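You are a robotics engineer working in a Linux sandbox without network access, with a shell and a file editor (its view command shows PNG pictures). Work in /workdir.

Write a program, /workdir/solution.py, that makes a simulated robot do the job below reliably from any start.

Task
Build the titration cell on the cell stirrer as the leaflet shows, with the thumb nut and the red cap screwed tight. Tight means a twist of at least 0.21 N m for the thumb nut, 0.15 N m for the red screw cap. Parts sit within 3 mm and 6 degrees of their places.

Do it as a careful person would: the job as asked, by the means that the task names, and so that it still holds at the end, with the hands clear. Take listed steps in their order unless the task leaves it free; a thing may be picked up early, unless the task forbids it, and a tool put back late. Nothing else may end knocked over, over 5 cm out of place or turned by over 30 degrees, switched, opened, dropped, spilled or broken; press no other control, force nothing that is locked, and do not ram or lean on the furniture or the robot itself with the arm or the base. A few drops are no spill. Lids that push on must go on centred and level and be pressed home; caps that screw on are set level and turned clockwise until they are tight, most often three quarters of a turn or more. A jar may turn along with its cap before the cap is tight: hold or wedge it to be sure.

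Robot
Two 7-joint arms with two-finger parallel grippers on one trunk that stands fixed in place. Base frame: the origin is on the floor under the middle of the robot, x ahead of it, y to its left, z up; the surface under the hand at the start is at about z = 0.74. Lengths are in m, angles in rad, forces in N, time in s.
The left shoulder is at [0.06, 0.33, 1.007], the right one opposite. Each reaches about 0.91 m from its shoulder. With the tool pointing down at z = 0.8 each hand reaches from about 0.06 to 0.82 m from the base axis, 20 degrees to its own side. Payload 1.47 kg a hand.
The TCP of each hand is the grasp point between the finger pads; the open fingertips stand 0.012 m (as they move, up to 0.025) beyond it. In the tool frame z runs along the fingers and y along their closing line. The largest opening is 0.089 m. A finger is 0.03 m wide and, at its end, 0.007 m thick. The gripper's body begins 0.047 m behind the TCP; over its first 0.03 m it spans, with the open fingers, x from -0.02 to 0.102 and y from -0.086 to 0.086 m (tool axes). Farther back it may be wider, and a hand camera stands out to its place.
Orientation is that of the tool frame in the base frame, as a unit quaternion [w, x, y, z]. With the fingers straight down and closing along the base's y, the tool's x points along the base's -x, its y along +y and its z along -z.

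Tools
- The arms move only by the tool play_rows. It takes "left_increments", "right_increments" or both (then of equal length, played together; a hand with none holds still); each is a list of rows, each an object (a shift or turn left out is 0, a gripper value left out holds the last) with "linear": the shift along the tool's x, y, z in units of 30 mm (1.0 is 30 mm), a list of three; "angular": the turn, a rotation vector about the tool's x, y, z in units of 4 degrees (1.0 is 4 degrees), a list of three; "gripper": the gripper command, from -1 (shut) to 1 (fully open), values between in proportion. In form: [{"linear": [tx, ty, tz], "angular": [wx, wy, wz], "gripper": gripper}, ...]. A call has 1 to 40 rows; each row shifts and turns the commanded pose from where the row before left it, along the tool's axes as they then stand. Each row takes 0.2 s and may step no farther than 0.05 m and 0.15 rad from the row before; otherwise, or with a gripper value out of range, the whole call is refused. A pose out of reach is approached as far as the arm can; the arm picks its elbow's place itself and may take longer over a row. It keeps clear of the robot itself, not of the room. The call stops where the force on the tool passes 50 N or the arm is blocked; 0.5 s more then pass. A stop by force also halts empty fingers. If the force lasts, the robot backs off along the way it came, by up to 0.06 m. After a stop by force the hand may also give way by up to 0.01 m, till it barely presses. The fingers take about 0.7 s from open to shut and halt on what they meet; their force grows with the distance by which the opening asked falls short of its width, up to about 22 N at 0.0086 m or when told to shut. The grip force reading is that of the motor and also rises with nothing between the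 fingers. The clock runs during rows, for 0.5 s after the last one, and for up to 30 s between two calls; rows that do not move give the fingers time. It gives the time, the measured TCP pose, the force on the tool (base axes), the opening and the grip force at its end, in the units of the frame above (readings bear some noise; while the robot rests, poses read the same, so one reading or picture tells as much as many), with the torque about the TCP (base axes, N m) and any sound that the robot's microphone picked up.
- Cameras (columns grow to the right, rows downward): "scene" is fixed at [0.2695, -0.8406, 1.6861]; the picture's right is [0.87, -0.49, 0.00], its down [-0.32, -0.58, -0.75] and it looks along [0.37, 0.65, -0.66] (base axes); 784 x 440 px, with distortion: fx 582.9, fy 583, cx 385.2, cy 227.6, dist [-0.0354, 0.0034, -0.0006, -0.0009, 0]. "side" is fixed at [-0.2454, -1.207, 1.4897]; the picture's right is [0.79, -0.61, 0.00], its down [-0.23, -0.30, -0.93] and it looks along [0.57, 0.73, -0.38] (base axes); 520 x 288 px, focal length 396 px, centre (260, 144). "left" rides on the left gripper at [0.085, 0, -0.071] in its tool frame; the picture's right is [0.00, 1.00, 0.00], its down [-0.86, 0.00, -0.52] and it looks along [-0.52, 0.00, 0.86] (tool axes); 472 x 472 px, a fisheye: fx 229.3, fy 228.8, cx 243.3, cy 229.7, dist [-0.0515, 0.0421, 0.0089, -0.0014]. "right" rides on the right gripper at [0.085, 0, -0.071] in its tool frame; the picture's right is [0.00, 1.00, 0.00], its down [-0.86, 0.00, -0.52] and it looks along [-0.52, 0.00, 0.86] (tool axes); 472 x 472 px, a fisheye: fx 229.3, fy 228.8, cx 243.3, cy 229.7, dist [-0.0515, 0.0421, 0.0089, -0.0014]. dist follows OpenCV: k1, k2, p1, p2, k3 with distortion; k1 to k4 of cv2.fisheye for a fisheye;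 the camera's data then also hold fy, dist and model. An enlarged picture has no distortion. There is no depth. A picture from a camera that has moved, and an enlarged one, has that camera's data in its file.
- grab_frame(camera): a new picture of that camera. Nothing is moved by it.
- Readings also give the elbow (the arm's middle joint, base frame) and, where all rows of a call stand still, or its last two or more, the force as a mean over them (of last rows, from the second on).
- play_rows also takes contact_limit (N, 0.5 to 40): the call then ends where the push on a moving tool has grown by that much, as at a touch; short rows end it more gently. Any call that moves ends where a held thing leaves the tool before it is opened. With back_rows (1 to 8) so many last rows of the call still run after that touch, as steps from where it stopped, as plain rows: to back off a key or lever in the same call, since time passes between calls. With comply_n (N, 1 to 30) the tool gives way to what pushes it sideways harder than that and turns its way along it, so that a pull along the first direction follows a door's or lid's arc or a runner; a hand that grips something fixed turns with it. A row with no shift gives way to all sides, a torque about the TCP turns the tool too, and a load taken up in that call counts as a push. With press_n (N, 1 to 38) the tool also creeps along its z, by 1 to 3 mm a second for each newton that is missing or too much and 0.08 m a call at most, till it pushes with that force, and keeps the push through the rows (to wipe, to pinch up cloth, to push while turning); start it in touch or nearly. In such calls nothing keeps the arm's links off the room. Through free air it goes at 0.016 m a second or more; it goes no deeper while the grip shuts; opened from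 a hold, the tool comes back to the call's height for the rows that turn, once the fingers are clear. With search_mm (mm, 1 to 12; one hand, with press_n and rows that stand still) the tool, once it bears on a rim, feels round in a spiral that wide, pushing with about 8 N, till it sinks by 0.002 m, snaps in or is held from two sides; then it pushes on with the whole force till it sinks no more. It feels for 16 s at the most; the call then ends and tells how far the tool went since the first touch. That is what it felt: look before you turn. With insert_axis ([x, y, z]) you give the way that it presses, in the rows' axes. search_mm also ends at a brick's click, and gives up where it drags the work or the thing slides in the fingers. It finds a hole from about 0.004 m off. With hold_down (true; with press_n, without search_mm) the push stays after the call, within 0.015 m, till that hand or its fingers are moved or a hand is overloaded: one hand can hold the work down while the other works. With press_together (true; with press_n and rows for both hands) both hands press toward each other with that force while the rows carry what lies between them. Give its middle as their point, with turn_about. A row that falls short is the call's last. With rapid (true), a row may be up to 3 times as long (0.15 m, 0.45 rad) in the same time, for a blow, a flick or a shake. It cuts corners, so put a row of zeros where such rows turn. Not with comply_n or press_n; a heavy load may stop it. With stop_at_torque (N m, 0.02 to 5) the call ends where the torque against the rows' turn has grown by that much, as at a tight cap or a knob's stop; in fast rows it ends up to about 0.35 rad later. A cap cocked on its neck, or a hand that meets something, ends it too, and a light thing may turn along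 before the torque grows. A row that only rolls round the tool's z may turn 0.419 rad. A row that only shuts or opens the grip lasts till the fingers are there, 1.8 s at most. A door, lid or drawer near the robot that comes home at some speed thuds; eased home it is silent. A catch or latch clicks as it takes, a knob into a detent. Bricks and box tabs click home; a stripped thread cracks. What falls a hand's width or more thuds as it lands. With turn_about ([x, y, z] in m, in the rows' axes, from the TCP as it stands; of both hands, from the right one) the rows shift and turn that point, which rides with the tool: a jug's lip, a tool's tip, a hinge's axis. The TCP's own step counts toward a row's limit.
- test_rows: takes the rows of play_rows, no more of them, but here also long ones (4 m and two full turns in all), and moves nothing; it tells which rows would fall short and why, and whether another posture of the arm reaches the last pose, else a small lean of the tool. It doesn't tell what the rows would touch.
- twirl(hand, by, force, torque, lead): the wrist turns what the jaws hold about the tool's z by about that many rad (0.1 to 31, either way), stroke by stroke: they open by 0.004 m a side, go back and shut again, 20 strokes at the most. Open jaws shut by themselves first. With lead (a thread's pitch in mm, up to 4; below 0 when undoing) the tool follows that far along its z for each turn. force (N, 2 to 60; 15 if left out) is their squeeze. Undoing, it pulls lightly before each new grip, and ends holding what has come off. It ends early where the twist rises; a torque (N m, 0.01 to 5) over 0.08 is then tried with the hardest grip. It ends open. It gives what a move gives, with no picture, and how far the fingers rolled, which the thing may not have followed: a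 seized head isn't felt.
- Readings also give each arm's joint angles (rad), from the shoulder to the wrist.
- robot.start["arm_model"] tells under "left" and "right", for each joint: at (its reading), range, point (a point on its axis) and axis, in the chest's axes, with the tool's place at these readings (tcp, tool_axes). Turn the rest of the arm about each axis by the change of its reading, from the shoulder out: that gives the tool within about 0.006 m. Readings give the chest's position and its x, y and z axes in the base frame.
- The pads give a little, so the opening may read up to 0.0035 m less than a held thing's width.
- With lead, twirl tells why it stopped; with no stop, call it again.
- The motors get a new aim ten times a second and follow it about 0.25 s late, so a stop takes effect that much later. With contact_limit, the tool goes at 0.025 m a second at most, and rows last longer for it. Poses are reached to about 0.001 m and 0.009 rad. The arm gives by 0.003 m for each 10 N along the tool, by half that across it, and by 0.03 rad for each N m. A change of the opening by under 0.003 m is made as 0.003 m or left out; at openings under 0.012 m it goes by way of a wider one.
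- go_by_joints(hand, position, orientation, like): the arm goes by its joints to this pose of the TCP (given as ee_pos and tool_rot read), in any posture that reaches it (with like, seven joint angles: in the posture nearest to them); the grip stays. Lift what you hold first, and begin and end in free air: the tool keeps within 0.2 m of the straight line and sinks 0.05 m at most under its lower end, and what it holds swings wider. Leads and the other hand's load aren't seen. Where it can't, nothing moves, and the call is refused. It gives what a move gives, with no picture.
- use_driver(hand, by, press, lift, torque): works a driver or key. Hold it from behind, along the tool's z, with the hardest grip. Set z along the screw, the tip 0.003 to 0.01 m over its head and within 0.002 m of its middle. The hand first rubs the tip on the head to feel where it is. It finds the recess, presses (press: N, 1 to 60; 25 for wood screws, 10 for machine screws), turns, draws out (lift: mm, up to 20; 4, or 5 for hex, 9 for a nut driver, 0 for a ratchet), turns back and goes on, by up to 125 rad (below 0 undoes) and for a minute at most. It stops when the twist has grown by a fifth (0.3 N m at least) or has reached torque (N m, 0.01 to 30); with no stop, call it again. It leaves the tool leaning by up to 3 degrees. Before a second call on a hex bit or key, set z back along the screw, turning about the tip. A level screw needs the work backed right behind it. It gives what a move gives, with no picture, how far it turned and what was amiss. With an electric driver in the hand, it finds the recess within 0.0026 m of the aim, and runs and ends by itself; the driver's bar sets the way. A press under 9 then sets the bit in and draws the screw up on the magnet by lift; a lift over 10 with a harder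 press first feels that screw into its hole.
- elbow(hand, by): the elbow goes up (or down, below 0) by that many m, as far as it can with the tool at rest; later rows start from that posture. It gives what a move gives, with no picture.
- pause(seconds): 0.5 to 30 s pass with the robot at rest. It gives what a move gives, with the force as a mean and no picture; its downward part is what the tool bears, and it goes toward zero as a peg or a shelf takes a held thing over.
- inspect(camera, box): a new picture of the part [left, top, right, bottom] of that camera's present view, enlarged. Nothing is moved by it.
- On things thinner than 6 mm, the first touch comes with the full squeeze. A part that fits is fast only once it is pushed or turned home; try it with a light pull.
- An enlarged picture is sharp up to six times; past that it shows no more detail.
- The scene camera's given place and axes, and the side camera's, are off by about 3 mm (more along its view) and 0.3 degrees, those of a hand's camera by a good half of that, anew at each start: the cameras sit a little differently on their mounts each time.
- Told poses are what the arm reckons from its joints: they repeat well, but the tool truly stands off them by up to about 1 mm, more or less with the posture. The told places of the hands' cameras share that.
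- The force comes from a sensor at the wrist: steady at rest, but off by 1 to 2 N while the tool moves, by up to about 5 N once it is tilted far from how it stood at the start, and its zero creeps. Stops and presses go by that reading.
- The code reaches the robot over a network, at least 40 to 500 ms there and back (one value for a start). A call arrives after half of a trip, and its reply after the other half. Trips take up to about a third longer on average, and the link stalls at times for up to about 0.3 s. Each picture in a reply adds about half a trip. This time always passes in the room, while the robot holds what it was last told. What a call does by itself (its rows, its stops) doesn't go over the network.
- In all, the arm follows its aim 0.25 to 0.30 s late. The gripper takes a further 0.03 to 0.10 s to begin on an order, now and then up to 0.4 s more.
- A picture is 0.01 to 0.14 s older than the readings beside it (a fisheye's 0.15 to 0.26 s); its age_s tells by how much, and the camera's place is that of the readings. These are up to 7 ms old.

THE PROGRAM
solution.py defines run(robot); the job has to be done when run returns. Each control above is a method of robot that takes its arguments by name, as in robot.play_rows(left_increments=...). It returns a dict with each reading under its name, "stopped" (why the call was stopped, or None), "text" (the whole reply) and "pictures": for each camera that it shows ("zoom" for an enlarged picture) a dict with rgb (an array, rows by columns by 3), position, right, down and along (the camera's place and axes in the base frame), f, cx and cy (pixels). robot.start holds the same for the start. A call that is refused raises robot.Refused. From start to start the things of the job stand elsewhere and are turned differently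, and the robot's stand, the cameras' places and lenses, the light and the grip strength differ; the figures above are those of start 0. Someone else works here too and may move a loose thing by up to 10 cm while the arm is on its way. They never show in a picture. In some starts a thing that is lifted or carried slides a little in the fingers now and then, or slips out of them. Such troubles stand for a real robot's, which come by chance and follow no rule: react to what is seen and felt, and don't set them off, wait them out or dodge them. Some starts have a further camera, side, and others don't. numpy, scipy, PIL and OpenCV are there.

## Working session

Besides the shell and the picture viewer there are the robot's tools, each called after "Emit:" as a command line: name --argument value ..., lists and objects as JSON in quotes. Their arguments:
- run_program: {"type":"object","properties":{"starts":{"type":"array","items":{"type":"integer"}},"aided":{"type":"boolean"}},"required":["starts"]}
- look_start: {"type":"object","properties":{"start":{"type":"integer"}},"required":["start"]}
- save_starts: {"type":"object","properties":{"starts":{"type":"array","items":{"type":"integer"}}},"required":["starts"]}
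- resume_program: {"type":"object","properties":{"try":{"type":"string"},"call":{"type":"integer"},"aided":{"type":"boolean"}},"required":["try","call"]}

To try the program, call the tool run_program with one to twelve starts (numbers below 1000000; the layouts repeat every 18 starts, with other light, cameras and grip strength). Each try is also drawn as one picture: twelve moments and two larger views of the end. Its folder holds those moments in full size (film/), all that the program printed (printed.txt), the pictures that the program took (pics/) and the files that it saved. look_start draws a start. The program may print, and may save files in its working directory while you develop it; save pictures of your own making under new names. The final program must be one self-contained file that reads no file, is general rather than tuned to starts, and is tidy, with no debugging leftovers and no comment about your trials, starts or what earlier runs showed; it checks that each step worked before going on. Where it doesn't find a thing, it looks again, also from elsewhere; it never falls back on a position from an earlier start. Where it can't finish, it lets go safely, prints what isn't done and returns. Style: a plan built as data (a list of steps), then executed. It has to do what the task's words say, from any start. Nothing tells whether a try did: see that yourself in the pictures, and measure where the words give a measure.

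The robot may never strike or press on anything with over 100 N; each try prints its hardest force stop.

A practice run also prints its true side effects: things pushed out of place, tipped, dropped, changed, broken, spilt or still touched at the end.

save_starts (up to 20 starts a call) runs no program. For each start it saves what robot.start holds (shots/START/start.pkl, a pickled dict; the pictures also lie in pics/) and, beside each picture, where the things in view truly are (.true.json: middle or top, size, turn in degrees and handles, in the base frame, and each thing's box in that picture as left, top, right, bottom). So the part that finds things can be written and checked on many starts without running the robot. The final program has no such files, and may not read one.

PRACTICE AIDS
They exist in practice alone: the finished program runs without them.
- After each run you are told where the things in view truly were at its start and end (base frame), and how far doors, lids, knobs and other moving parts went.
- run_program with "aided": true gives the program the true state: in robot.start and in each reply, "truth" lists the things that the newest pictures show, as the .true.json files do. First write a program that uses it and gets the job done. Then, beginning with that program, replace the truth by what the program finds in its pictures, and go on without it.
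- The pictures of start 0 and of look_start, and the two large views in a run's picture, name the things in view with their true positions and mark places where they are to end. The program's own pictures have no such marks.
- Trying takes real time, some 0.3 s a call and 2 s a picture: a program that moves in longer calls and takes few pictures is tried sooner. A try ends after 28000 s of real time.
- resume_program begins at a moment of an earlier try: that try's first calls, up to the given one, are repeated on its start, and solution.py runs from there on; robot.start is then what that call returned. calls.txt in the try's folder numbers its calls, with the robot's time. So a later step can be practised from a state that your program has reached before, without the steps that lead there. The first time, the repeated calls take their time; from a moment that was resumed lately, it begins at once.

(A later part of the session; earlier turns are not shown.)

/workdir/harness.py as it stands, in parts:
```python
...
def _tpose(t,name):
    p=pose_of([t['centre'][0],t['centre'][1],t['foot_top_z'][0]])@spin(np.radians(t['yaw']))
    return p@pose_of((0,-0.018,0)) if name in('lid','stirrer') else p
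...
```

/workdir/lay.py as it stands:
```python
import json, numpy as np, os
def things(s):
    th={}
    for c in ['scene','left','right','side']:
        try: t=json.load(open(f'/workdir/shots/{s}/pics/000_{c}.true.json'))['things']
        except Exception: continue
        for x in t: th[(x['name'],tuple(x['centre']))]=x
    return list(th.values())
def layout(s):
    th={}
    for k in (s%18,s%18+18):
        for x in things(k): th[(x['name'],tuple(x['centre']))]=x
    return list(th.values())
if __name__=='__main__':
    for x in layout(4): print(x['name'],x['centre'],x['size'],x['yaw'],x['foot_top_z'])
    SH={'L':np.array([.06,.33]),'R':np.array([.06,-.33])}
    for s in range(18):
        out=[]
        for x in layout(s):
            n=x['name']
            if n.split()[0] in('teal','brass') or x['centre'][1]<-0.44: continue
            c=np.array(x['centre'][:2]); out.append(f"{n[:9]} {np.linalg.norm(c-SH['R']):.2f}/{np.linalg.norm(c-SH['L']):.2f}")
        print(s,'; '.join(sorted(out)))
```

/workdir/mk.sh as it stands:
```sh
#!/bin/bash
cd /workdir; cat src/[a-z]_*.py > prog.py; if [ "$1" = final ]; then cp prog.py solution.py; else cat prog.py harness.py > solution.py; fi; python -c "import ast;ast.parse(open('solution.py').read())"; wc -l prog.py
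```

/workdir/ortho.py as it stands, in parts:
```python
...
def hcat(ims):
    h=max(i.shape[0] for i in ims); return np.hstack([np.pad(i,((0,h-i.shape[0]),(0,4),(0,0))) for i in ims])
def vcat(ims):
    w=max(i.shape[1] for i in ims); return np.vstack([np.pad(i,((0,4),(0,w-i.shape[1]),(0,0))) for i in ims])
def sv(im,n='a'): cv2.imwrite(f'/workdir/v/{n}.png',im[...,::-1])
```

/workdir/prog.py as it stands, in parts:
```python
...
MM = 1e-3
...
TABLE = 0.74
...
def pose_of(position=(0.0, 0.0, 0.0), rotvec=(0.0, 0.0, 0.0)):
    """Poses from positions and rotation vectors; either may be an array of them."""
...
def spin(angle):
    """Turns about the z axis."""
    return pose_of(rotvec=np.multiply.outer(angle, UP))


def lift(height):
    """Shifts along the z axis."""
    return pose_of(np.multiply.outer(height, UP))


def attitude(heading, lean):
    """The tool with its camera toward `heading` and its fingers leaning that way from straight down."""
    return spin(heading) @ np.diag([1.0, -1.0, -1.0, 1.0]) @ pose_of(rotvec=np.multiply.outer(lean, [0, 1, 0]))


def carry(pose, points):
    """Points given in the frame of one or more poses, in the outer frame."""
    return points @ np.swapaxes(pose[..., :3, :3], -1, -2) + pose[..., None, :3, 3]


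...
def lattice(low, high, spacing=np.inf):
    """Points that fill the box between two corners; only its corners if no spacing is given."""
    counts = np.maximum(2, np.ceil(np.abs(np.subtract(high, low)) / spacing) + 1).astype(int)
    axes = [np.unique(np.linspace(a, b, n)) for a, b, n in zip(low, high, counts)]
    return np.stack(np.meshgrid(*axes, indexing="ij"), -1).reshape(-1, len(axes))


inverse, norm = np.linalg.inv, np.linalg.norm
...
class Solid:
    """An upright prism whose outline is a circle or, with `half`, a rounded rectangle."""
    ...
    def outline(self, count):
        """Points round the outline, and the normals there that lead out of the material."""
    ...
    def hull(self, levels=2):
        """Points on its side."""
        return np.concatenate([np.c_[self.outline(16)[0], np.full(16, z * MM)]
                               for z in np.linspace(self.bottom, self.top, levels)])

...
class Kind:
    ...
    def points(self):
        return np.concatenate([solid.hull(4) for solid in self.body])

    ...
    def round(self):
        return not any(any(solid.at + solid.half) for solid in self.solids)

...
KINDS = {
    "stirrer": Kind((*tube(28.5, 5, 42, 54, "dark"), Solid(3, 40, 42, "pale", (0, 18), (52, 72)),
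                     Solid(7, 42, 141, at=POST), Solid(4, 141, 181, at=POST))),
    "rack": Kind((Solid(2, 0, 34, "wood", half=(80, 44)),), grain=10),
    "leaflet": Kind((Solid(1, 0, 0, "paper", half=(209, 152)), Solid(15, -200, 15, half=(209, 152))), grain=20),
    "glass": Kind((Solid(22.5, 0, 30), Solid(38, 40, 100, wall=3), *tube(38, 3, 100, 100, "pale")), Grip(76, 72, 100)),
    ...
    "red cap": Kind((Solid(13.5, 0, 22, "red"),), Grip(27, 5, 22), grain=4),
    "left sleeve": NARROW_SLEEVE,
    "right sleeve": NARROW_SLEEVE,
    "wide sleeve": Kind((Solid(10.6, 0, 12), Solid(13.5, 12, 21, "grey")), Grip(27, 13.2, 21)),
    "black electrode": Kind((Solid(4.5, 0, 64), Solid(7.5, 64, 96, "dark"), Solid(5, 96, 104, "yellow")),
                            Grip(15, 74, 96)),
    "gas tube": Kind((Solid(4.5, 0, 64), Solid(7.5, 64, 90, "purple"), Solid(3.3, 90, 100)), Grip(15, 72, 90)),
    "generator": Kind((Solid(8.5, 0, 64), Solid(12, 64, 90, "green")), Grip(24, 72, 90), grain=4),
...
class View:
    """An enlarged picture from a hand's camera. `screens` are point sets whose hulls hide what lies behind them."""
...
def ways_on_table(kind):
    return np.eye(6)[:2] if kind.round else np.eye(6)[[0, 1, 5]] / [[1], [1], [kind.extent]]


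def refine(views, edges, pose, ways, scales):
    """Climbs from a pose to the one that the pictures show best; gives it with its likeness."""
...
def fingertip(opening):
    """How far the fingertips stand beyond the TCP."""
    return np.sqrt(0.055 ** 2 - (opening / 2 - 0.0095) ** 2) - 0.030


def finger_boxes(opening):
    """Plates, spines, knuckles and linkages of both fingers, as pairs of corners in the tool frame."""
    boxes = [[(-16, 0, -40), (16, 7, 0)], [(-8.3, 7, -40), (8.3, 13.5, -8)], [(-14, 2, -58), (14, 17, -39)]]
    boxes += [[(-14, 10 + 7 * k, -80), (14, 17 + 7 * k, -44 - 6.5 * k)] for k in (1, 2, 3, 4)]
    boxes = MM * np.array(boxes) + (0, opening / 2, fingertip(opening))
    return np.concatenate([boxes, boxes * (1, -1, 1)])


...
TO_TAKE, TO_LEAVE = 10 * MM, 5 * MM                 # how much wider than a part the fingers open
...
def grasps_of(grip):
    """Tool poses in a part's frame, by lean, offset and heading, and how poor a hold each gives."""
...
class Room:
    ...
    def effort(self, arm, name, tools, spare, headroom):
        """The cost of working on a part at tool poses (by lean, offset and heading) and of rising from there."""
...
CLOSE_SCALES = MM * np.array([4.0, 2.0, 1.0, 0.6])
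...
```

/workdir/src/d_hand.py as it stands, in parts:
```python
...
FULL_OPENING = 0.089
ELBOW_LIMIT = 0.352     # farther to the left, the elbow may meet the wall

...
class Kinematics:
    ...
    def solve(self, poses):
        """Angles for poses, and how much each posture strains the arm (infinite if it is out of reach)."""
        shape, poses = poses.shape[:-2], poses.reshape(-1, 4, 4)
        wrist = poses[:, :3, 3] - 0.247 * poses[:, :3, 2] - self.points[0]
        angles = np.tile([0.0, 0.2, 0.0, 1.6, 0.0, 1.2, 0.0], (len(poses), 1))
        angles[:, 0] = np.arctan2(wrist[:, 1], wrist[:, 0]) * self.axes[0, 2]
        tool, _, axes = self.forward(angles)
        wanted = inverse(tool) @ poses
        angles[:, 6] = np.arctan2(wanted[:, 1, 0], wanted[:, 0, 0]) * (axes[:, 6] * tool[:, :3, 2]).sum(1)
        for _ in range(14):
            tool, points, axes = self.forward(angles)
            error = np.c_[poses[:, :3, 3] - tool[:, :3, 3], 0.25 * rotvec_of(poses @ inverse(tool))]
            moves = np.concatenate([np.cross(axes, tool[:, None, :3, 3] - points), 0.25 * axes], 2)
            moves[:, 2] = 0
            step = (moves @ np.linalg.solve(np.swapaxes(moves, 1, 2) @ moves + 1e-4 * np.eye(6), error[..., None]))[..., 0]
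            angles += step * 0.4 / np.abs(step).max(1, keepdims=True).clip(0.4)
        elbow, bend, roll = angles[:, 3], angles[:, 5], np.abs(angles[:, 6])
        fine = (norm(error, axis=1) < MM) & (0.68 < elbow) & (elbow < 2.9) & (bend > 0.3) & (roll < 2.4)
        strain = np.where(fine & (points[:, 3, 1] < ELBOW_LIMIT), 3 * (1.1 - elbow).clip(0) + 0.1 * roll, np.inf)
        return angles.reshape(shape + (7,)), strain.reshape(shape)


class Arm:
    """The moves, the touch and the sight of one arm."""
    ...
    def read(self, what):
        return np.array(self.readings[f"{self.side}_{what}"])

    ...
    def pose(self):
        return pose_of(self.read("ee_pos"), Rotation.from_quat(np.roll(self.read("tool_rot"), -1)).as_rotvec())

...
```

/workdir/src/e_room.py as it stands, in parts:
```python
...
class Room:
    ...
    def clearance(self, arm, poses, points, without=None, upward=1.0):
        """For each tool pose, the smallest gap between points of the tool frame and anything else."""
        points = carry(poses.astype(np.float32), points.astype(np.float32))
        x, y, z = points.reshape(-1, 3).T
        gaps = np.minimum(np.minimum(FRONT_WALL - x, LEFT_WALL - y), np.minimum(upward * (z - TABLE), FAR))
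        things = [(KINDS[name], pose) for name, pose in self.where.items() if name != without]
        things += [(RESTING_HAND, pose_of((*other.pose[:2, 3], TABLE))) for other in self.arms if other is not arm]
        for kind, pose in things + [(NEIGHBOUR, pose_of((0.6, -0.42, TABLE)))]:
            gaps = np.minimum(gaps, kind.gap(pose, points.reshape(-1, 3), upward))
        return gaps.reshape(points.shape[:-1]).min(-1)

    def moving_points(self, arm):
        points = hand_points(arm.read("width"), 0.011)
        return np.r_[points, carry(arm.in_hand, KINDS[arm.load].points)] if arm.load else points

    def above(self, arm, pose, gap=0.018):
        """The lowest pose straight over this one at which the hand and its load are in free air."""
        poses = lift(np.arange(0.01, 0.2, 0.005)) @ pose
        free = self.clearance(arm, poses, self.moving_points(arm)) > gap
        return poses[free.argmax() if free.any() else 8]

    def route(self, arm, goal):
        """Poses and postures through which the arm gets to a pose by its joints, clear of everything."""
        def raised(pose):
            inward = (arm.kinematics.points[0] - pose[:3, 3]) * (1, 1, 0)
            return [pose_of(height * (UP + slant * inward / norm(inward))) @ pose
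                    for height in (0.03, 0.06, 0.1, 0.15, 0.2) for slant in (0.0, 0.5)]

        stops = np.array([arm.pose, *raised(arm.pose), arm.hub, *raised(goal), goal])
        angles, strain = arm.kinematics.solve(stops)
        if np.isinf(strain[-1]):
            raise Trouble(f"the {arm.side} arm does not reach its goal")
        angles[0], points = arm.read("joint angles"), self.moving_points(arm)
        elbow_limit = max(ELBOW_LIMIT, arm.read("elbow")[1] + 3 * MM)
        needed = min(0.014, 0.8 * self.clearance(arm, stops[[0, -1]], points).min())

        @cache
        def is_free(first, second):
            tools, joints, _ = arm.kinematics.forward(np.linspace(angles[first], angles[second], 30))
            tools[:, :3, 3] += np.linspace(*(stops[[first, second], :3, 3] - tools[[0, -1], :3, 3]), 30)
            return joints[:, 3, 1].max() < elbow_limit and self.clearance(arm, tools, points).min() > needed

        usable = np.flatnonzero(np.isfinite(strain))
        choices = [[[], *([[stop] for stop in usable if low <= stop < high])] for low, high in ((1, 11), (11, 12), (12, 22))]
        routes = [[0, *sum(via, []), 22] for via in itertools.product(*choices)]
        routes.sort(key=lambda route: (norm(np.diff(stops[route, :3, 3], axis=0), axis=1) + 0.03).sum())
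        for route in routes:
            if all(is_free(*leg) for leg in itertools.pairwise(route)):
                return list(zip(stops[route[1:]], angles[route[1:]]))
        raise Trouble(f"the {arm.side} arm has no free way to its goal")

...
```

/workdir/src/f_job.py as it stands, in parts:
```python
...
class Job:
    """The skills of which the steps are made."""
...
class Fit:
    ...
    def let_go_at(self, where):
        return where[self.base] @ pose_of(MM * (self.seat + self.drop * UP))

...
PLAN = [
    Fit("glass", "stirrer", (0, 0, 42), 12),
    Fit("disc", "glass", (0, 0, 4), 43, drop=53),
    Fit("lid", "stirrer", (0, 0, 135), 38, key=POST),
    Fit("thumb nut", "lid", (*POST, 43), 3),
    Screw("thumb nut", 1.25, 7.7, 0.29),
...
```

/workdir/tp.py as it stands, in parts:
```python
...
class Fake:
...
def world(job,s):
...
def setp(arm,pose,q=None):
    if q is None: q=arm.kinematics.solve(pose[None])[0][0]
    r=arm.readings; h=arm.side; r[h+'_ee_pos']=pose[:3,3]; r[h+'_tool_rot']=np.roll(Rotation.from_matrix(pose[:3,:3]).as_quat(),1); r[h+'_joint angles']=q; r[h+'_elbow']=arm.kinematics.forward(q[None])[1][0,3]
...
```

```bash
cd /workdir && (python tp.py 0,1,2,5,6,7,8,9 > /tmp/a.txt & python tp.py 10,11,12,13,14,15,16,17 > /tmp/b.txt; wait); cat /tmp/a.txt /tmp/b.txt
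```

```text
0 gla l15:0.9|dis l10:3.4|TROUBLE the left arm does not reach its goal 14 16s
1 gla r5:0.6|TROUBLE no grasp takes the disc to its place 13 17s
2 gla l0:0.3|dis l0:1.3|lid l0:0.3|thu l5:1.1|S l10/2.1:1.8|TROUBLE no grasp takes the septum to its place 33 57s
5 gla r0:0.3|dis r0:1.3|TROUBLE no grasp takes the lid to its place 20 24s
6 gla l10:0.8|dis l10:2.7|lid l10:1.0|thu l30:1.9|S l35/1.2:3.4|TROUBLE no grasp takes the septum to its place 31 43s
7 gla r0:0.3|dis r10:3.3|TROUBLE no grasp takes the lid to its place 20 25s
8 gla l0:0.4|dis l0:1.4|lid l5:0.7|thu l5:1.0|S l10/2.3:1.8|sep l30:4.3|red l35:2.5|S l5/2.3:1.9|rig l25:3.9|lef l20:3.9|wid l20:3.1|bla l40:2.5|gas l40:3.8|TROUBLE the left arm does not reach its goal 70 111s
9 gla l0:0.4|dis l10:2.5|lid l15:1.1|thu l0:0.7|S l0/2.3:1.4|sep l20:3.2|TROUBLE no grasp takes the red cap to its place 39 57s
10 gla l0:0.3|dis l0:1.3|lid l0:0.6|thu l10:1.2|S l0/2.3:1.4|TROUBLE no grasp takes the septum to its place 29 53s
11 gla r0:0.4|dis r0:1.3|lid r25:1.2|thu r25:1.6|S r0/2.3:1.4|sep r5:2.0|red r5:1.0|S r5/2.3:1.7|rig r0:2.1|lef r5:2.5|wid r0:2.4|bla r15:1.7|gas r0:0.7|gen r5:1.7|dry r5:0.6 90 121s
12 gla r0:0.3|dis r0:1.3|lid r5:1.7|thu r0:0.8|S r0/2.3:1.4|sep r5:2.1|red r5:1.2|S r15/2.1:2.1|rig r0:2.1|lef r5:2.3|wid r0:2.3|bla r15:2.0|gas r5:1.0|gen r5:1.6|dry r0:0.5 89 131s
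13 gla l0:0.4|dis l0:1.3|lid l0:0.5|thu l0:0.7|S l0/2.3:1.4|sep l25:3.5|red l0:0.8|S l0/2.3:1.5|rig l20:3.1|lef l15:3.0|wid l10:2.5|bla l35:2.2|gas l35:2.4|gen l0:1.4|dry l25:1.1 82 60s
14 gla l5:0.6|dis l10:3.6|TROUBLE the left arm does not reach its goal 14 3s
15 gla l5:0.6|dis l0:1.9|lid l10:1.2|thu l20:1.4|S l30/1.6:2.8|TROUBLE no grasp takes the septum to its place 33 5s
16 gla l5:0.6|dis l0:1.3|lid l5:0.7|thu l0:0.8|S l0/2.3:1.4|sep l20:3.3|red l0:0.8|S l0/2.3:1.5|rig l20:3.3|lef l15:3.0|wid l20:3.0|bla l35:2.1|gas l35:2.1|gen l20:2.1|dry l30:1.4 85 23s
17 gla r0:0.3|TROUBLE no grasp takes the disc to its place 15 3s
```

```bash
cd /workdir && export OMP_NUM_THREADS=1 OPENBLAS_NUM_THREADS=1 && cat > t.py <<'E'
from tp import *
job=Job(Fake(0)); k=job.arms[1].kinematics
for z in (0.77,0.85,0.94,1.0):
    out=[]
    for lean in (0,10,20,30,40):
        R=np.arange(0.5,0.95,0.005); P=pose_of(np.c_[0.06+R,0*R-0.33,0*R+z])@attitude(0.,np.radians(lean)); q,st=k.solve(P); f=np.isfinite(st)
        i=np.flatnonzero(f).max(); out.append(f"{R[i]:.3f} (j4 {q[i,3]:.2f} j6 {q[i,5]:.2f} next {q[i+1,3]:.2f})")
    print(z,out)
for s,n,pre in ((2,'septum',4),(5,'lid',2),(1,'disc',1),(10,'septum',4),(15,'septum',4),(3,'septum',4),(9,'red cap',6)):
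    job=Job(Fake(s)); world(job,s)
    for a in job.arms: setp(a,a.home)
    fits=[x for x in PLAN if isinstance(x,Fit)]
    for st in fits:
        if st.part==n: break
        job.where[st.part]=job.where[st.base]@pose_of(MM*np.array(st.seat))
    g,hold=grasps_of(KINDS[n].grip); print(s,n)
    for a in job.arms:
        A=(hold+job.room.effort(a,n,job.where[n]@g,TO_TAKE,0.06)).min((1,2)); B=(hold+job.room.effort(a,n,st.let_go_at(job.where)@g,TO_LEAVE,st.depth*MM+0.03)).min((1,2))
        sh=a.kinematics.points[0,:2]
        print('  ',a.side,'R',round(norm(job.where[n][:2,3]-sh),2),round(norm(st.let_go_at(job.where)[:2,3]-sh),2),A.round(1),B.round(1))
E
python t.py
```

```text
0.77 ['0.715 (j4 0.75 j6 1.20 next 0.64)', '0.760 (j4 0.69 j6 1.03 next 0.54)', '0.795 (j4 0.73 j6 0.80 next 0.62)', '0.825 (j4 0.75 j6 0.57 next 0.65)', '0.850 (j4 0.72 j6 0.35 next 0.60)']
0.85 ['0.710 (j4 0.73 j6 1.34 next 0.61)', '0.755 (j4 0.70 j6 1.15 next 0.58)', '0.795 (j4 0.71 j6 0.93 next 0.59)', '0.830 (j4 0.71 j6 0.71 next 0.59)', '0.855 (j4 0.76 j6 0.46 next 0.66)']
0.94 ['0.690 (j4 0.74 j6 1.48 next 0.63)', '0.735 (j4 0.76 j6 1.27 next 0.66)', '0.780 (j4 0.74 j6 1.06 next 0.64)', '0.820 (j4 0.73 j6 0.84 next 0.62)', '0.855 (j4 0.68 j6 0.63 next 0.54)']
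1.0 ['0.670 (j4 0.72 j6 1.58 next 0.61)', '0.720 (j4 0.69 j6 1.40 next 0.56)', '0.765 (j4 0.72 j6 1.17 next 0.60)', '0.805 (j4 0.76 j6 0.93 next 0.66)', '0.845 (j4 0.69 j6 0.73 next 0.55)']
2 septum
   left R 0.85 0.58 [inf inf inf inf inf inf inf inf inf] [1.  1.  1.4 1.7 2.2 2.4 2.7 inf inf]
   right R 0.58 0.61 [1.1 1.4 1.8 2.2 2.5 2.8 3.1 inf inf] [1.  1.  1.4 1.7 2.2 2.4 2.7 inf inf]
5 lid
   left R 0.66 0.72 [0.2 0.4 0.6 0.7 0.8 1.  1.3 1.5 1.6] [inf 1.6 0.8 0.7 0.8 0.9 1.2 1.4 1.5]
   right R 0.88 0.63 [inf inf inf inf inf inf inf inf inf] [0.2 0.4 0.6 0.7 0.8 1.  1.2 1.4 1.6]
1 disc
   left R 0.63 0.68 [0.3 0.9 1.3 1.6 2.  2.3 inf inf inf] [ 1.9  1.6  2.2  3.3 11.4  inf  inf  inf  inf]
   right R 0.88 0.69 [inf inf inf inf inf inf inf inf inf] [ 2.2  1.8  2.2  3.3 11.4  inf  inf  inf  inf]
10 septum
   left R 0.88 0.41 [inf inf inf inf inf inf inf inf inf] [1.  1.  1.4 1.7 2.2 2.4 2.7 inf inf]
   right R 0.59 0.7 [1.1 1.4 1.8 2.1 2.5 2.8 3.1 inf inf] [inf 2.1 1.6 1.7 2.2 2.4 2.7 inf inf]
15 septum
   left R 0.85 0.65 [inf inf inf inf inf inf inf inf inf] [1.1 1.  1.4 1.7 2.2 2.4 2.7 inf inf]
   right R 0.6 0.81 [1.  1.4 1.8 2.2 2.5 2.8 3.1 inf inf] [inf inf inf inf inf inf 3.1 inf inf]
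3 septum
   left R 0.89 0.7 [inf inf inf inf inf inf inf inf inf] [inf 1.9 1.5 1.7 2.2 2.4 2.7 inf inf]
   right R 0.64 0.68 [1.  1.4 1.8 2.2 2.4 2.8 3.1 inf inf] [inf 1.3 1.4 1.7 2.2 2.4 2.7 inf inf]
9 red cap
   left R 0.88 0.57 [inf inf inf inf inf inf inf inf inf] [0.5 0.7 1.  1.1 1.1 1.3 1.5 1.8 1.9]
   right R 0.59 0.71 [0.2 0.5 0.7 0.8 1.  1.2 1.5 1.7 1.7] [inf inf 1.4 1.1 1.1 1.3 1.5 1.7 1.9]
```

```bash
cd /workdir && export OMP_NUM_THREADS=1 OPENBLAS_NUM_THREADS=1 && python - <<'E'
s=open('src/d_hand.py').read()
a=s.index("        elbow, bend, roll = "); b=s.index("        return angles.reshape(shape")
s=s[:a]+'''        elbow, bend, roll = angles[:, 3], angles[:, 5], np.abs(angles[:, 6])
        # how near the arm is to each of its limits: 1 at the limit, 0 where it is at ease
        near = np.max([(0.8 - elbow) / 0.25, (elbow - 2.6) / 0.3, (0.4 - bend) / 0.25, (roll - 2.2) / 0.5,
                       (points[:, 3, 1] - ELBOW_LIMIT) / 0.012 + 1], 0).clip(0)
        strain = 3 * (1.1 - elbow).clip(0) + 0.1 * roll + 8 * near ** 2
        strain[(near > 1) | (norm(error, axis=1) > MM)] = np.inf
'''+s[b:]
s=s.replace("ELBOW_LIMIT = 0.352","ELBOW_LIMIT = 0.356")
open('src/d_hand.py','w').write(s)
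s=open('src/e_room.py').read()
s=s.replace("pose_of((*other.pose[:2, 3], TABLE))","pose_of((*other.home[:2, 3], TABLE))")
a=s.index("    def above("); b=s.index("    def route(")
s=s[:a]+'''    def above(self, arm, pose):
        """The lowest pose straight over this one at which the hand and its load are in free air."""
        poses = lift(np.arange(0.01, 0.16, 0.005)) @ pose
        gaps = self.clearance(arm, poses, self.moving_points(arm)).clip(max=0.018)
        return poses[np.argmax(gaps - 0.001 * (arm.kinematics.solve(poses)[1] - 2).clip(0))]

'''+s[b:]
open('src/e_room.py','w').write(s)
E
./mk.sh; (python tp.py 0,1,2,3,5,6,7,8,9 > /tmp/a.txt & python tp.py 10,11,12,13,14,15,16,17 > /tmp/b.txt; wait); cat /tmp/a.txt /tmp/b.txt
```

```text
939 prog.py
0 gla l15:0.9|dis r5:1.9|lid l0:0.6|thu r0:0.9|S r0/2.3:1.5|sep r10:2.4|red l0:1.2|S l0/2.3:1.5|rig r5:2.2|lef r15:3.2|wid r5:2.6|bla r25:2.4|gas r10:1.2|gen r25:2.6|dry r10:0.8 94 23s
1 gla r5:0.6|dis l5:1.9|lid l10:1.0|thu l15:1.3|S r0/2.3:1.5|sep r10:2.8|red l10:1.2|S l15/2.3:2.1|rig r5:2.2|lef l20:3.2|wid r5:2.8|bla l35:2.2|gas r10:1.1|gen r15:2.2|dry r10:0.8 96 22s
2 gla l0:0.3|dis l0:1.3|lid l0:0.3|thu r5:1.1|S l10/2.1:1.8|sep r5:2.0|red r0:0.8|S l0/2.3:1.5|rig r0:2.2|lef r0:2.1|wid r0:2.4|bla r5:1.2|gas r0:0.9|gen r5:1.6|dry r5:0.6 91 26s
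3 gla l15:0.9|dis r10:2.6|lid l15:1.0|thu l30:1.8|S r35/1.6:3.2|sep r5:2.3|red r10:1.2|S r15/2.1:2.1|rig r10:2.9|lef r15:2.8|wid r15:2.7|bla r20:1.6|gas r20:1.9|gen l35:3.0|dry r20:1.0 88 18s
5 gla r0:0.3|dis r0:1.3|lid l15:1.0|thu r10:1.2|S r20/1.9:2.1|sep r5:2.0|red r0:0.8|S r0/2.3:1.5|rig r0:2.1|lef r0:2.1|wid r0:2.3|bla r5:1.3|gas r0:0.8|gen r10:2.0|dry r5:0.7 90 22s
6 gla l10:0.8|dis r0:1.3|lid l10:1.0|thu r10:1.2|S r25/2.1:2.2|sep r5:2.0|red r0:0.8|S r0/2.3:1.5|rig r0:2.2|lef r5:2.2|wid r5:2.4|bla r10:1.3|gas r0:1.0|gen r10:1.8|dry r5:0.7 83 21s
7 gla r0:0.3|dis l0:1.4|lid l0:0.4|thu l15:1.3|S r5/2.3:1.6|sep r5:2.0|red r0:0.9|S l0/2.3:1.5|rig r0:2.1|lef r0:2.1|wid r0:2.3|bla r0:1.1|gas r0:0.8|gen r0:1.3|dry r5:0.6 87 26s
8 gla l0:0.4|dis l0:1.4|lid l5:0.7|thu l5:1.0|S l10/2.3:1.8|sep r5:2.0|red r5:1.0|S l5/2.3:1.9|rig r10:2.6|lef r10:2.7|wid r15:2.6|bla r20:2.0|gas r15:1.3|gen r15:2.7|dry r15:0.9 91 23s
9 gla l0:0.4|dis r5:1.9|lid l15:1.1|thu l0:0.7|S r0/2.3:1.4|sep r10:2.8|red r15:1.4|S l0/2.3:1.5|rig r5:2.2|lef l10:2.6|wid l5:2.4|bla l25:2.1|gas r10:1.2|gen r10:1.7|dry r10:0.8 93 25s
10 gla l0:0.3|dis l0:1.3|lid l0:0.6|thu l10:1.3|S l0/2.3:1.4|sep r10:2.6|red l15:1.3|S l0/2.3:1.5|rig r15:3.2|lef r5:2.6|wid r20:3.2|bla r15:2.0|gas r25:1.8|gen l0:1.3|dry r20:1.1 86 22s
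11 gla r0:0.4|dis r0:1.3|lid l0:0.4|thu l15:1.3|S r0/2.3:1.4|sep r5:2.0|red l5:1.1|S l0/2.3:1.5|rig r0:2.1|lef r5:2.5|wid r0:2.4|bla r15:1.7|gas r0:0.7|gen r5:1.7|dry r5:0.6 92 25s
12 gla r0:0.3|dis r0:1.3|lid l20:1.5|thu r0:0.8|S r0/2.3:1.4|sep r5:2.1|red r5:1.3|S r15/2.1:2.1|rig r0:2.1|lef r5:2.3|wid r0:2.3|bla r15:2.0|gas r5:1.0|gen r5:1.6|dry r0:0.5 89 23s
13 gla l0:0.4|dis r0:1.3|lid l0:0.5|thu l0:0.7|S r0/2.3:1.4|sep r5:2.0|red l0:0.8|S l0/2.3:1.5|rig r0:2.2|lef r0:2.1|wid r0:2.3|bla r0:0.9|gas r0:0.9|gen r0:1.3|dry r0:0.4 90 29s
14 gla l5:0.6|dis r10:2.6|lid l0:0.5|thu l30:1.8|S l0/2.3:1.4|sep r10:2.6|red r15:1.4|S l0/2.3:1.5|rig l10:2.8|lef r5:2.3|wid l5:2.4|bla r10:1.4|gas r15:2.0|gen l0:1.3|dry r5:0.7 89 24s
15 gla l5:0.6|dis l0:1.9|lid l5:1.7|thu l20:1.4|S l30/1.6:2.8|sep r30:4.3|red l5:1.1|S l0/2.3:1.6|rig l25:4.1|lef l20:3.3|wid l15:2.5|bla l40:2.5|gas r35:3.1|gen l15:2.2|dry l30:1.4 87 17s
16 gla l5:0.6|dis l0:1.3|lid l5:0.7|thu r0:0.8|S r0/2.3:1.4|sep r5:2.0|red l0:0.8|S r0/2.3:1.5|rig r0:2.0|lef r0:2.1|wid r0:2.4|bla r0:1.0|gas r0:0.8|gen r10:1.9|dry r0:0.4 87 27s
17 gla r0:0.3|dis l10:2.8|lid r10:0.9|thu r5:1.1|S r10/2.1:2.0|sep r5:2.0|red r0:0.8|S r0/2.3:1.5|rig r0:2.2|lef r0:2.1|wid r0:2.3|bla r0:1.0|gas r0:0.8|gen r0:1.7|dry r0:0.5 89 24s
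```

Emit:
run_program --starts '[4,13]' --aided true

```text
start 4: the program ran to its end; ended at 104 s after 89 calls; force stops 0; side effects: none; picture: runs/015_start4/film.png
truly, at the start (base frame, m): cell stirrer middle [0.386, -0.149, 0.831], turned 114.0 degrees; glass cell body middle [0.383, 0.099, 0.79], turned 38.0 degrees; stirring disc middle [0.608, 0.143, 0.745], turned 132.0 degrees; cell lid middle [0.469, 0.301, 0.76], turned -99.0 degrees; rubber septum middle [0.565, -0.304, 0.774], turned -99.0 degrees; wide joint sleeve middle [0.582, -0.185, 0.772], turned -99.0 degrees; narrow joint sleeve middle [0.576, -0.225, 0.772], turned -99.0 degrees; narrow joint sleeve middle [0.571, -0.265, 0.772], turned -99.0 degrees; generator electrode middle [0.678, -0.075, 0.785], turned 149.0 degrees; orange drying tube middle [0.628, -0.233, 0.793], turned -99.0 degrees; black indicator electrode middle [0.622, -0.272, 0.796], turned -99.0 degrees; gas inlet tube middle [0.616, -0.312, 0.794], turned -99.0 degrees; thumb nut middle [0.407, -0.036, 0.748], turned 164.0 degrees; red screw cap middle [0.605, 0.025, 0.751], turned -106.0 degrees; electrode holder middle [0.599, -0.249, 0.757], turned -99.0 degrees; turntable knob middle [0.5, -0.495, 0.748], turned 90.0 degrees
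truly, at the end (base frame, m): cell stirrer middle [0.386, -0.149, 0.831], turned 114.0 degrees; glass cell body middle [0.312, 0.136, 0.79], turned 35.0 degrees; stirring disc middle [0.608, 0.143, 0.745], turned 132.0 degrees; cell lid middle [0.469, 0.301, 0.76], turned -99.0 degrees; rubber septum middle [0.565, -0.304, 0.774], turned -99.0 degrees; wide joint sleeve middle [0.582, -0.185, 0.772], turned -99.0 degrees; narrow joint sleeve middle [0.576, -0.225, 0.772], turned -99.0 degrees; narrow joint sleeve middle [0.571, -0.265, 0.772], turned -99.0 degrees; generator electrode middle [0.678, -0.075, 0.785], turned 149.0 degrees; orange drying tube middle [0.628, -0.233, 0.793], turned -99.0 degrees; black indicator electrode middle [0.622, -0.272, 0.796], turned -99.0 degrees; gas inlet tube middle [0.616, -0.312, 0.794], turned -99.0 degrees; thumb nut middle [0.407, -0.036, 0.748], turned 164.0 degrees; red screw cap middle [0.605, 0.025, 0.751], turned -106.0 degrees; electrode holder middle [0.599, -0.249, 0.757], turned -99.0 degrees
EXC fit the glass Trouble('the glass does not stay where it is seen')

start 13: the program ran to its end; ended at 86 s after 64 calls; force stops 0; side effects: kc vessel is still touched; picture: runs/015_start13/film.png
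truly, at the start (base frame, m): cell stirrer middle [0.502, -0.011, 0.831], turned -95.0 degrees; glass cell body middle [0.563, 0.33, 0.79], turned 27.0 degrees; stirring disc middle [0.463, 0.118, 0.745], turned -43.0 degrees; cell lid middle [0.782, 0.247, 0.76], turned -87.0 degrees; rubber septum middle [0.55, -0.292, 0.774], turned -100.0 degrees; wide joint sleeve middle [0.571, -0.174, 0.772], turned -100.0 degrees; narrow joint sleeve middle [0.564, -0.213, 0.772], turned -100.0 degrees; narrow joint sleeve middle [0.557, -0.253, 0.772], turned -100.0 degrees; generator electrode middle [0.572, -0.108, 0.785], turned 62.0 degrees; orange drying tube middle [0.615, -0.222, 0.793], turned -100.0 degrees; black indicator electrode middle [0.608, -0.261, 0.796], turned -100.0 degrees; gas inlet tube middle [0.602, -0.301, 0.794], turned -100.0 degrees; thumb nut middle [0.632, 0.233, 0.748], turned -134.0 degrees; red screw cap middle [0.585, 0.144, 0.751], turned -107.0 degrees; electrode holder middle [0.586, -0.237, 0.757], turned -100.0 degrees; cell leaflet middle [0.815, -0.074, 0.873], turned -95.0 degrees
truly, at the end (base frame, m): cell stirrer middle [0.502, -0.011, 0.831], turned -95.0 degrees; glass cell body middle [0.441, 0.025, 1.03], turned -11.0 degrees; stirring disc middle [0.463, 0.118, 0.745], turned -43.0 degrees; cell lid middle [0.782, 0.247, 0.76], turned -87.0 degrees; rubber septum middle [0.55, -0.292, 0.774], turned -100.0 degrees; wide joint sleeve middle [0.571, -0.174, 0.772], turned -100.0 degrees; narrow joint sleeve middle [0.564, -0.213, 0.772], turned -100.0 degrees; narrow joint sleeve middle [0.557, -0.253, 0.772], turned -100.0 degrees; generator electrode middle [0.572, -0.108, 0.785], turned 62.0 degrees; orange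 drying tube middle [0.615, -0.222, 0.793], turned -100.0 degrees; black indicator electrode middle [0.608, -0.261, 0.796], turned -100.0 degrees; gas inlet tube middle [0.602, -0.301, 0.794], turned -100.0 degrees; thumb nut middle [0.632, 0.233, 0.748], turned -134.0 degrees; red screw cap middle [0.585, 0.144, 0.751], turned -107.0 degrees; electrode holder middle [0.586, -0.237, 0.757], turned -100.0 degrees
EXC fit the glass Trouble('the stirrer does not stay where it is seen')
```

```bash
cd /workdir && grep -v '^  ' runs/015_start4/log.txt | head -40; grep '^>' runs/015_start13/log.txt; sed -n '/fit the glass/,$p' runs/015_start13/log.txt | grep '^  [0-9]' | head -16; ls runs/015_start13/pics | head -60 | tr '\n' ' '
```

```text
> 5 fingers left [0.13, 0.58, 2.65] 0.45
> 10 fingers left [-1.98, -1.17, 5.49] 0.34
> 15 fingers left [0.6, 0.21, 2.99] 0.44
> 22 fingers right [3.57, 0.82, 1.23] 0.44
> 27 fingers right [1.59, 1.71, 3.56] 0.38
> 32 fingers right [9.72, -2.11, -5.24] 0.29
== fit the glass call 34
> plan glass right cost 0.3 lean 0 head 50 p[0.0, 0.0, 89.0] -> lean 0 head -90 p[0.0, 0.0, 89.0] cpu 1.5
> 38 measure glass score 0.07 moved [5.1, -2.4] head 50 err [77.4, -38.7, 0.0] tilt 0
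> SEEK glass [313.2, 137.5, 740.0] err [1.2, 1.5, 0.0] tilt 0
> plan glass right cost 0.3 lean 0 head 60 p[0.0, 0.0, 89.0] -> lean 0 head -90 p[0.0, 0.0, 89.0] cpu 1.3
> 45 measure glass score 0.29 moved [0.6, 1.9] head 60 err [1.9, 3.4, 0.0] tilt 0
> SEEK glass [313.1, 137.0, 740.0] err [1.1, 1.0, 0.0] tilt 0
> plan glass right cost 0.3 lean 0 head 60 p[0.0, 0.0, 89.0] -> lean 0 head -90 p[0.0, 0.0, 89.0] cpu 1.3
> 61 measure glass score 0.31 moved [0.4, 2.4] head 60 err [1.5, 3.4, 0.0] tilt 0
> SEEK glass [313.4, 136.7, 740.0] err [1.4, 0.7, 0.0] tilt 0
> plan glass right cost 0.3 lean 0 head 60 p[0.0, 0.0, 89.0] -> lean 0 head -90 p[0.0, 0.0, 89.0] cpu 1.4
> 77 measure glass score 0.32 moved [-0.4, 1.9] head 60 err [1.1, 2.6, 0.0] tilt 0
> SEEK glass [313.2, 136.8, 740.0] err [1.2, 0.8, 0.0] tilt 0
Traceback (most recent call last):
<run_path>.Trouble: the glass does not stay where it is seen

> 5 fingers left [0.24, 1.07, 0.82] 0.45
> 10 fingers left [-0.77, 0.58, 2.27] 0.37
> 15 fingers left [0.99, 0.92, 0.65] 0.46
> 22 fingers right [4.25, 0.84, -1.28] 0.45
> 27 fingers right [7.68, -2.32, -6.8] 0.45
> 32 fingers right [-6.04, 6.4, 9.36] 0.27
> plan glass left cost 0.4 lean 0 head 0 p[0.0, 0.0, 89.0] -> lean 0 head 70 p[0.0, 0.0, 89.0] cpu 1.2
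> 38 measure glass score 0.47 moved [1.2, 0.3] head 0 err [2.4, 0.0, 0.0] tilt 0
> 49 measure stirrer score 0.36 moved [-1.3, -1.0] head -25 err [1.0, 0.5, 0.0] tilt 0 yaw -0.1
> SEEK stirrer [486.0, -10.3, 740.0] err [1.9, -0.8, 0.0] tilt 0 yaw 0.3
> 55 measure stirrer score 0.35 moved [-0.9, 1.5] head -25 err [1.0, 0.6, 0.0] tilt 0 yaw 0.0
> SEEK stirrer [485.8, -10.1, 740.0] err [1.7, -0.7, 0.0] tilt 0 yaw 0.3
> 61 measure stirrer score 0.35 moved [-1.0, 1.0] head -25 err [0.7, 0.3, 0.0] tilt 0 yaw 0.1
> SEEK stirrer [485.3, -10.3, 740.0] err [1.3, -0.8, 0.0] tilt 0 yaw 0.6
  35 t51 l play1 {'grip': 86.0} p[220.0, 329.8, 1150.3] F[0.3, -0.6, 0.1] T[0.11, 0.04, 0.01] w86.1/0 j3 0.00  
  36 t53 l go_b  p[564.4, 329.9, 872.3] F[0.2, -0.3, -0.1] T[0.04, 0.01, 0.0] w86.1/0 j3 0.00  
  37 t54 l paus  p[564.4, 329.9, 872.2] F[0.2, -0.2, 0.0] T[0.03, 0.02, -0.01] w86.1/0 j3 -0.00  
  39 t56 l play1 {'contact_limit': 8} p[564.8, 330.0, 860.6] F[0.0, -0.4, 0.3] T[0.07, -0.01, -0.01] w86.1/0 j3 -0.00  
  40 t57 l play1  p[565.8, 330.5, 861.1] F[0.0, -0.5, 0.2] T[0.09, -0.01, 0.0] w86.1/0 j3 -0.00  
  41 t58 l play1  p[565.7, 330.5, 861.1] F[0.1, -0.6, 0.3] T[0.09, 0.0, 0.0] w86.1/0 j3 -0.00  
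  42 t59 l play1  p[564.9, 328.8, 860.9] F[0.1, -0.6, 0.4] T[0.09, 0.01, -0.01] w86.1/0 j3 0.00  
  43 t60 l play1  p[566.0, 330.3, 861.0] F[-0.1, -0.7, 0.2] T[0.11, -0.01, -0.01] w86.1/0 j3 -0.00  
  44 t63 l play11 {'contact_limit': 6.0} p[566.1, 330.0, 829.2] F[-0.3, 0.1, 0.0] T[-0.01, -0.05, 0.0] w86.1/0 j3 -0.00  
  45 t65 l play1 {'grip': 0.0} p[566.1, 329.9, 829.4] F[-0.3, 0.3, -0.2] T[-0.04, -0.05, 0.0] w74.4/28 j3 0.00  
  46 t66 l play3  p[566.0, 330.1, 849.5] F[0.0, -0.1, -1.3] T[0.01, 0.0, -0.02] w74.4/28 j3 -0.00  
  47 t68 l go_b  p[443.3, 43.8, 903.3] F[-0.4, -0.4, -1.3] T[0.08, -0.09, -0.01] w74.4/28 j3 0.03  
  48 t69 l paus  p[444.3, 44.6, 903.1] F[-0.3, -0.1, -1.2] T[0.03, -0.06, -0.02] w74.4/28 j3 0.03  
  50 t71 l go_b  p[435.9, 31.9, 1069.9] F[0.1, -0.3, -1.5] T[0.07, 0.02, -0.01] w74.4/28 j3 0.06  
  51 t72 l paus  p[435.8, 31.7, 1069.9] F[0.1, 0.1, -1.2] T[0.02, 0.02, -0.02] w74.4/28 j3 0.06  
  53 t74 l go_b  p[444.0, 42.3, 903.5] F[-0.3, 0.0, -1.3] T[0.01, -0.04, -0.02] w74.4/28 j3 0.07  
000_left.json 000_left.png 000_right.json 000_right.png 000_scene.json 000_scene.png 000_side.json 000_side.png 005_zoom.json 005_zoom.png 006_zoom.json 006_zoom.png 007_zoom.json 007_zoom.png 010_zoom.json 010_zoom.png 011_zoom.json 011_zoom.png 012_zoom.json 012_zoom.png 016_zoom.json 016_zoom.png 017_zoom.json 017_zoom.png 018_zoom.json 018_zoom.png 025_zoom.json 025_zoom.png 026_zoom.json 026_zoom.png 027_zoom.json 027_zoom.png 031_zoom.json 031_zoom.png 032_zoom.json 032_zoom.png 033_zoom.json 033_zoom.png 036_zoom.json 036_zoom.png 038_zoom.json 038_zoom.png 039_zoom.json 039_zoom.png 045_zoom.json 045_zoom.png 059_zoom.json 059_zoom.png 062_zoom.json 062_zoom.png 066_zoom.json 066_zoom.png 069_zoom.json 069_zoom.png 073_zoom.json 073_zoom.png 077_zoom.json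 077_zoom.png 
```

```bash
cd /workdir && cat > rv.py <<'E'
"helpers to replay the pictures of a run"
import sys,time,pickle,glob,json,os
os.environ['OMP_NUM_THREADS']='1'
exec(open('prog.py').read())
from ortho import hcat,vcat,sv
TN={'stirrer':'cell stirrer','rack':'electrode holder','leaflet':'cell leaflet','glass':'glass cell body','disc':'stirring disc','lid':'cell lid','thumb nut':'thumb nut','red cap':'red screw cap','generator':'generator electrode','septum':'rubber septum','wide sleeve':'wide joint sleeve','left sleeve':'narrow joint sleeve','right sleeve':'narrow joint sleeve','black electrode':'black indicator electrode','gas tube':'gas inlet tube','drying tube':'orange drying tube'}
def pics(run):
    M=pickle.load(open(f'runs/{run}/meta.pkl','rb')); F=[f for f in sorted(glob.glob(f'runs/{run}/pics/*.png'),key=lambda f:int(os.path.basename(f).split('_')[0])) if '/000_' not in f]
    assert len(M)==len(F),(len(M),len(F))
    for m,f in zip(M,F): m['file']=f; m['run']=run
    return M
def rgb(m): return np.ascontiguousarray(cv2.imread(m['file'])[...,::-1])
def view(m,cam=None,screened=True,load=True):
    T=m['tool']; sc=[carry(T,lattice(b.min(0)-MM,b.max(0)+MM)) for b in [*finger_boxes(m['width']),PALM]] if screened else []
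    if screened and load and m['load']: sc+=[carry(T@m['in_hand'],so.hull()) for so in KINDS[m['load']].body]
    v=View(dict(m,rgb=rgb(m)),T[:3,:3]@(m['cam'] if cam is None else cam),sc,m['white']); v.rgb=rgb(m); return v
def tpose(m,name,near=None):
    ts=[t for t in m['truth'] or [] if t['name']==TN[name]]
    out=[]
    for t in ts:
        p=pose_of([t['centre'][0],t['centre'][1],t['foot_top_z'][0]])@spin(np.radians(t['yaw'])); out.append(p@pose_of((0,-0.018,0)) if name in('lid','stirrer') else p)
    if near is not None: out.sort(key=lambda p:norm(p[:3,3]-near[:3,3]))
    return out[0] if out else None
def draw(im,v,edges,pose,col=(255,0,255),n=64):
    for so in edges:
        for z in {so.top,so.bottom}:
            P=np.c_[so.outline(n)[0],np.full(n,z*MM)]; u=carry(v.lens,carry(pose,P)); u=u[u[:,2]>0]; u=u[:,:2]/u[:,2:]
            for a in u:
                if abs(a).max()<2000: cv2.circle(im,tuple(a.round().astype(int)),1,col,-1)
    return im
def bright(im,g=0.7): return (255*(im/255.)**g).astype(np.uint8)
def grid(ims,c,size=None):
    if size: ims=[cv2.resize(i,(size,size),interpolation=cv2.INTER_AREA) for i in ims]
    sv(vcat([hcat(ims[i:i+c]) for i in range(0,len(ims),c)]))
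def lab(im,t): cv2.putText(im,str(t),(4,20),0,0.7,(255,255,0),2); return im
E
cat > t.py <<'E'
from rv import *
ims=[]
M=[m for m in pics('015_start13') if 'sight_fingers' in m['why']]
for m in (M[0],M[1],M[6],M[7]):
    v=view(m,np.zeros(3),False); w=m['width']; tips=m['tool']@lift(fingertip(w))@attitude(0.,0.)
    edges=[Solid(0.3, 0, 0, "dark", (0, side * (w / MM / 2 + 3.75)), (15.7, 2.95)) for side in (-1, 1)]
    ims.append(draw(bright(v.rgb,0.5),v,edges,tips))
for m in [m for m in pics('015_start13') if 'measure' in m['why']][:2]:
    n='stirrer' if m['load'] else 'glass'; v=view(m); p,s=refine([v],KINDS[n].edges,m['where'][n],ways_on_table(KINDS[n]),CLOSE_SCALES)
    ims.append(draw(bright(v.rgb*(0.6+0.4*v.open[...,None])),v,KINDS[n].edges,p))
grid(ims,3)
E
python t.py
```

```text
(no output)
```

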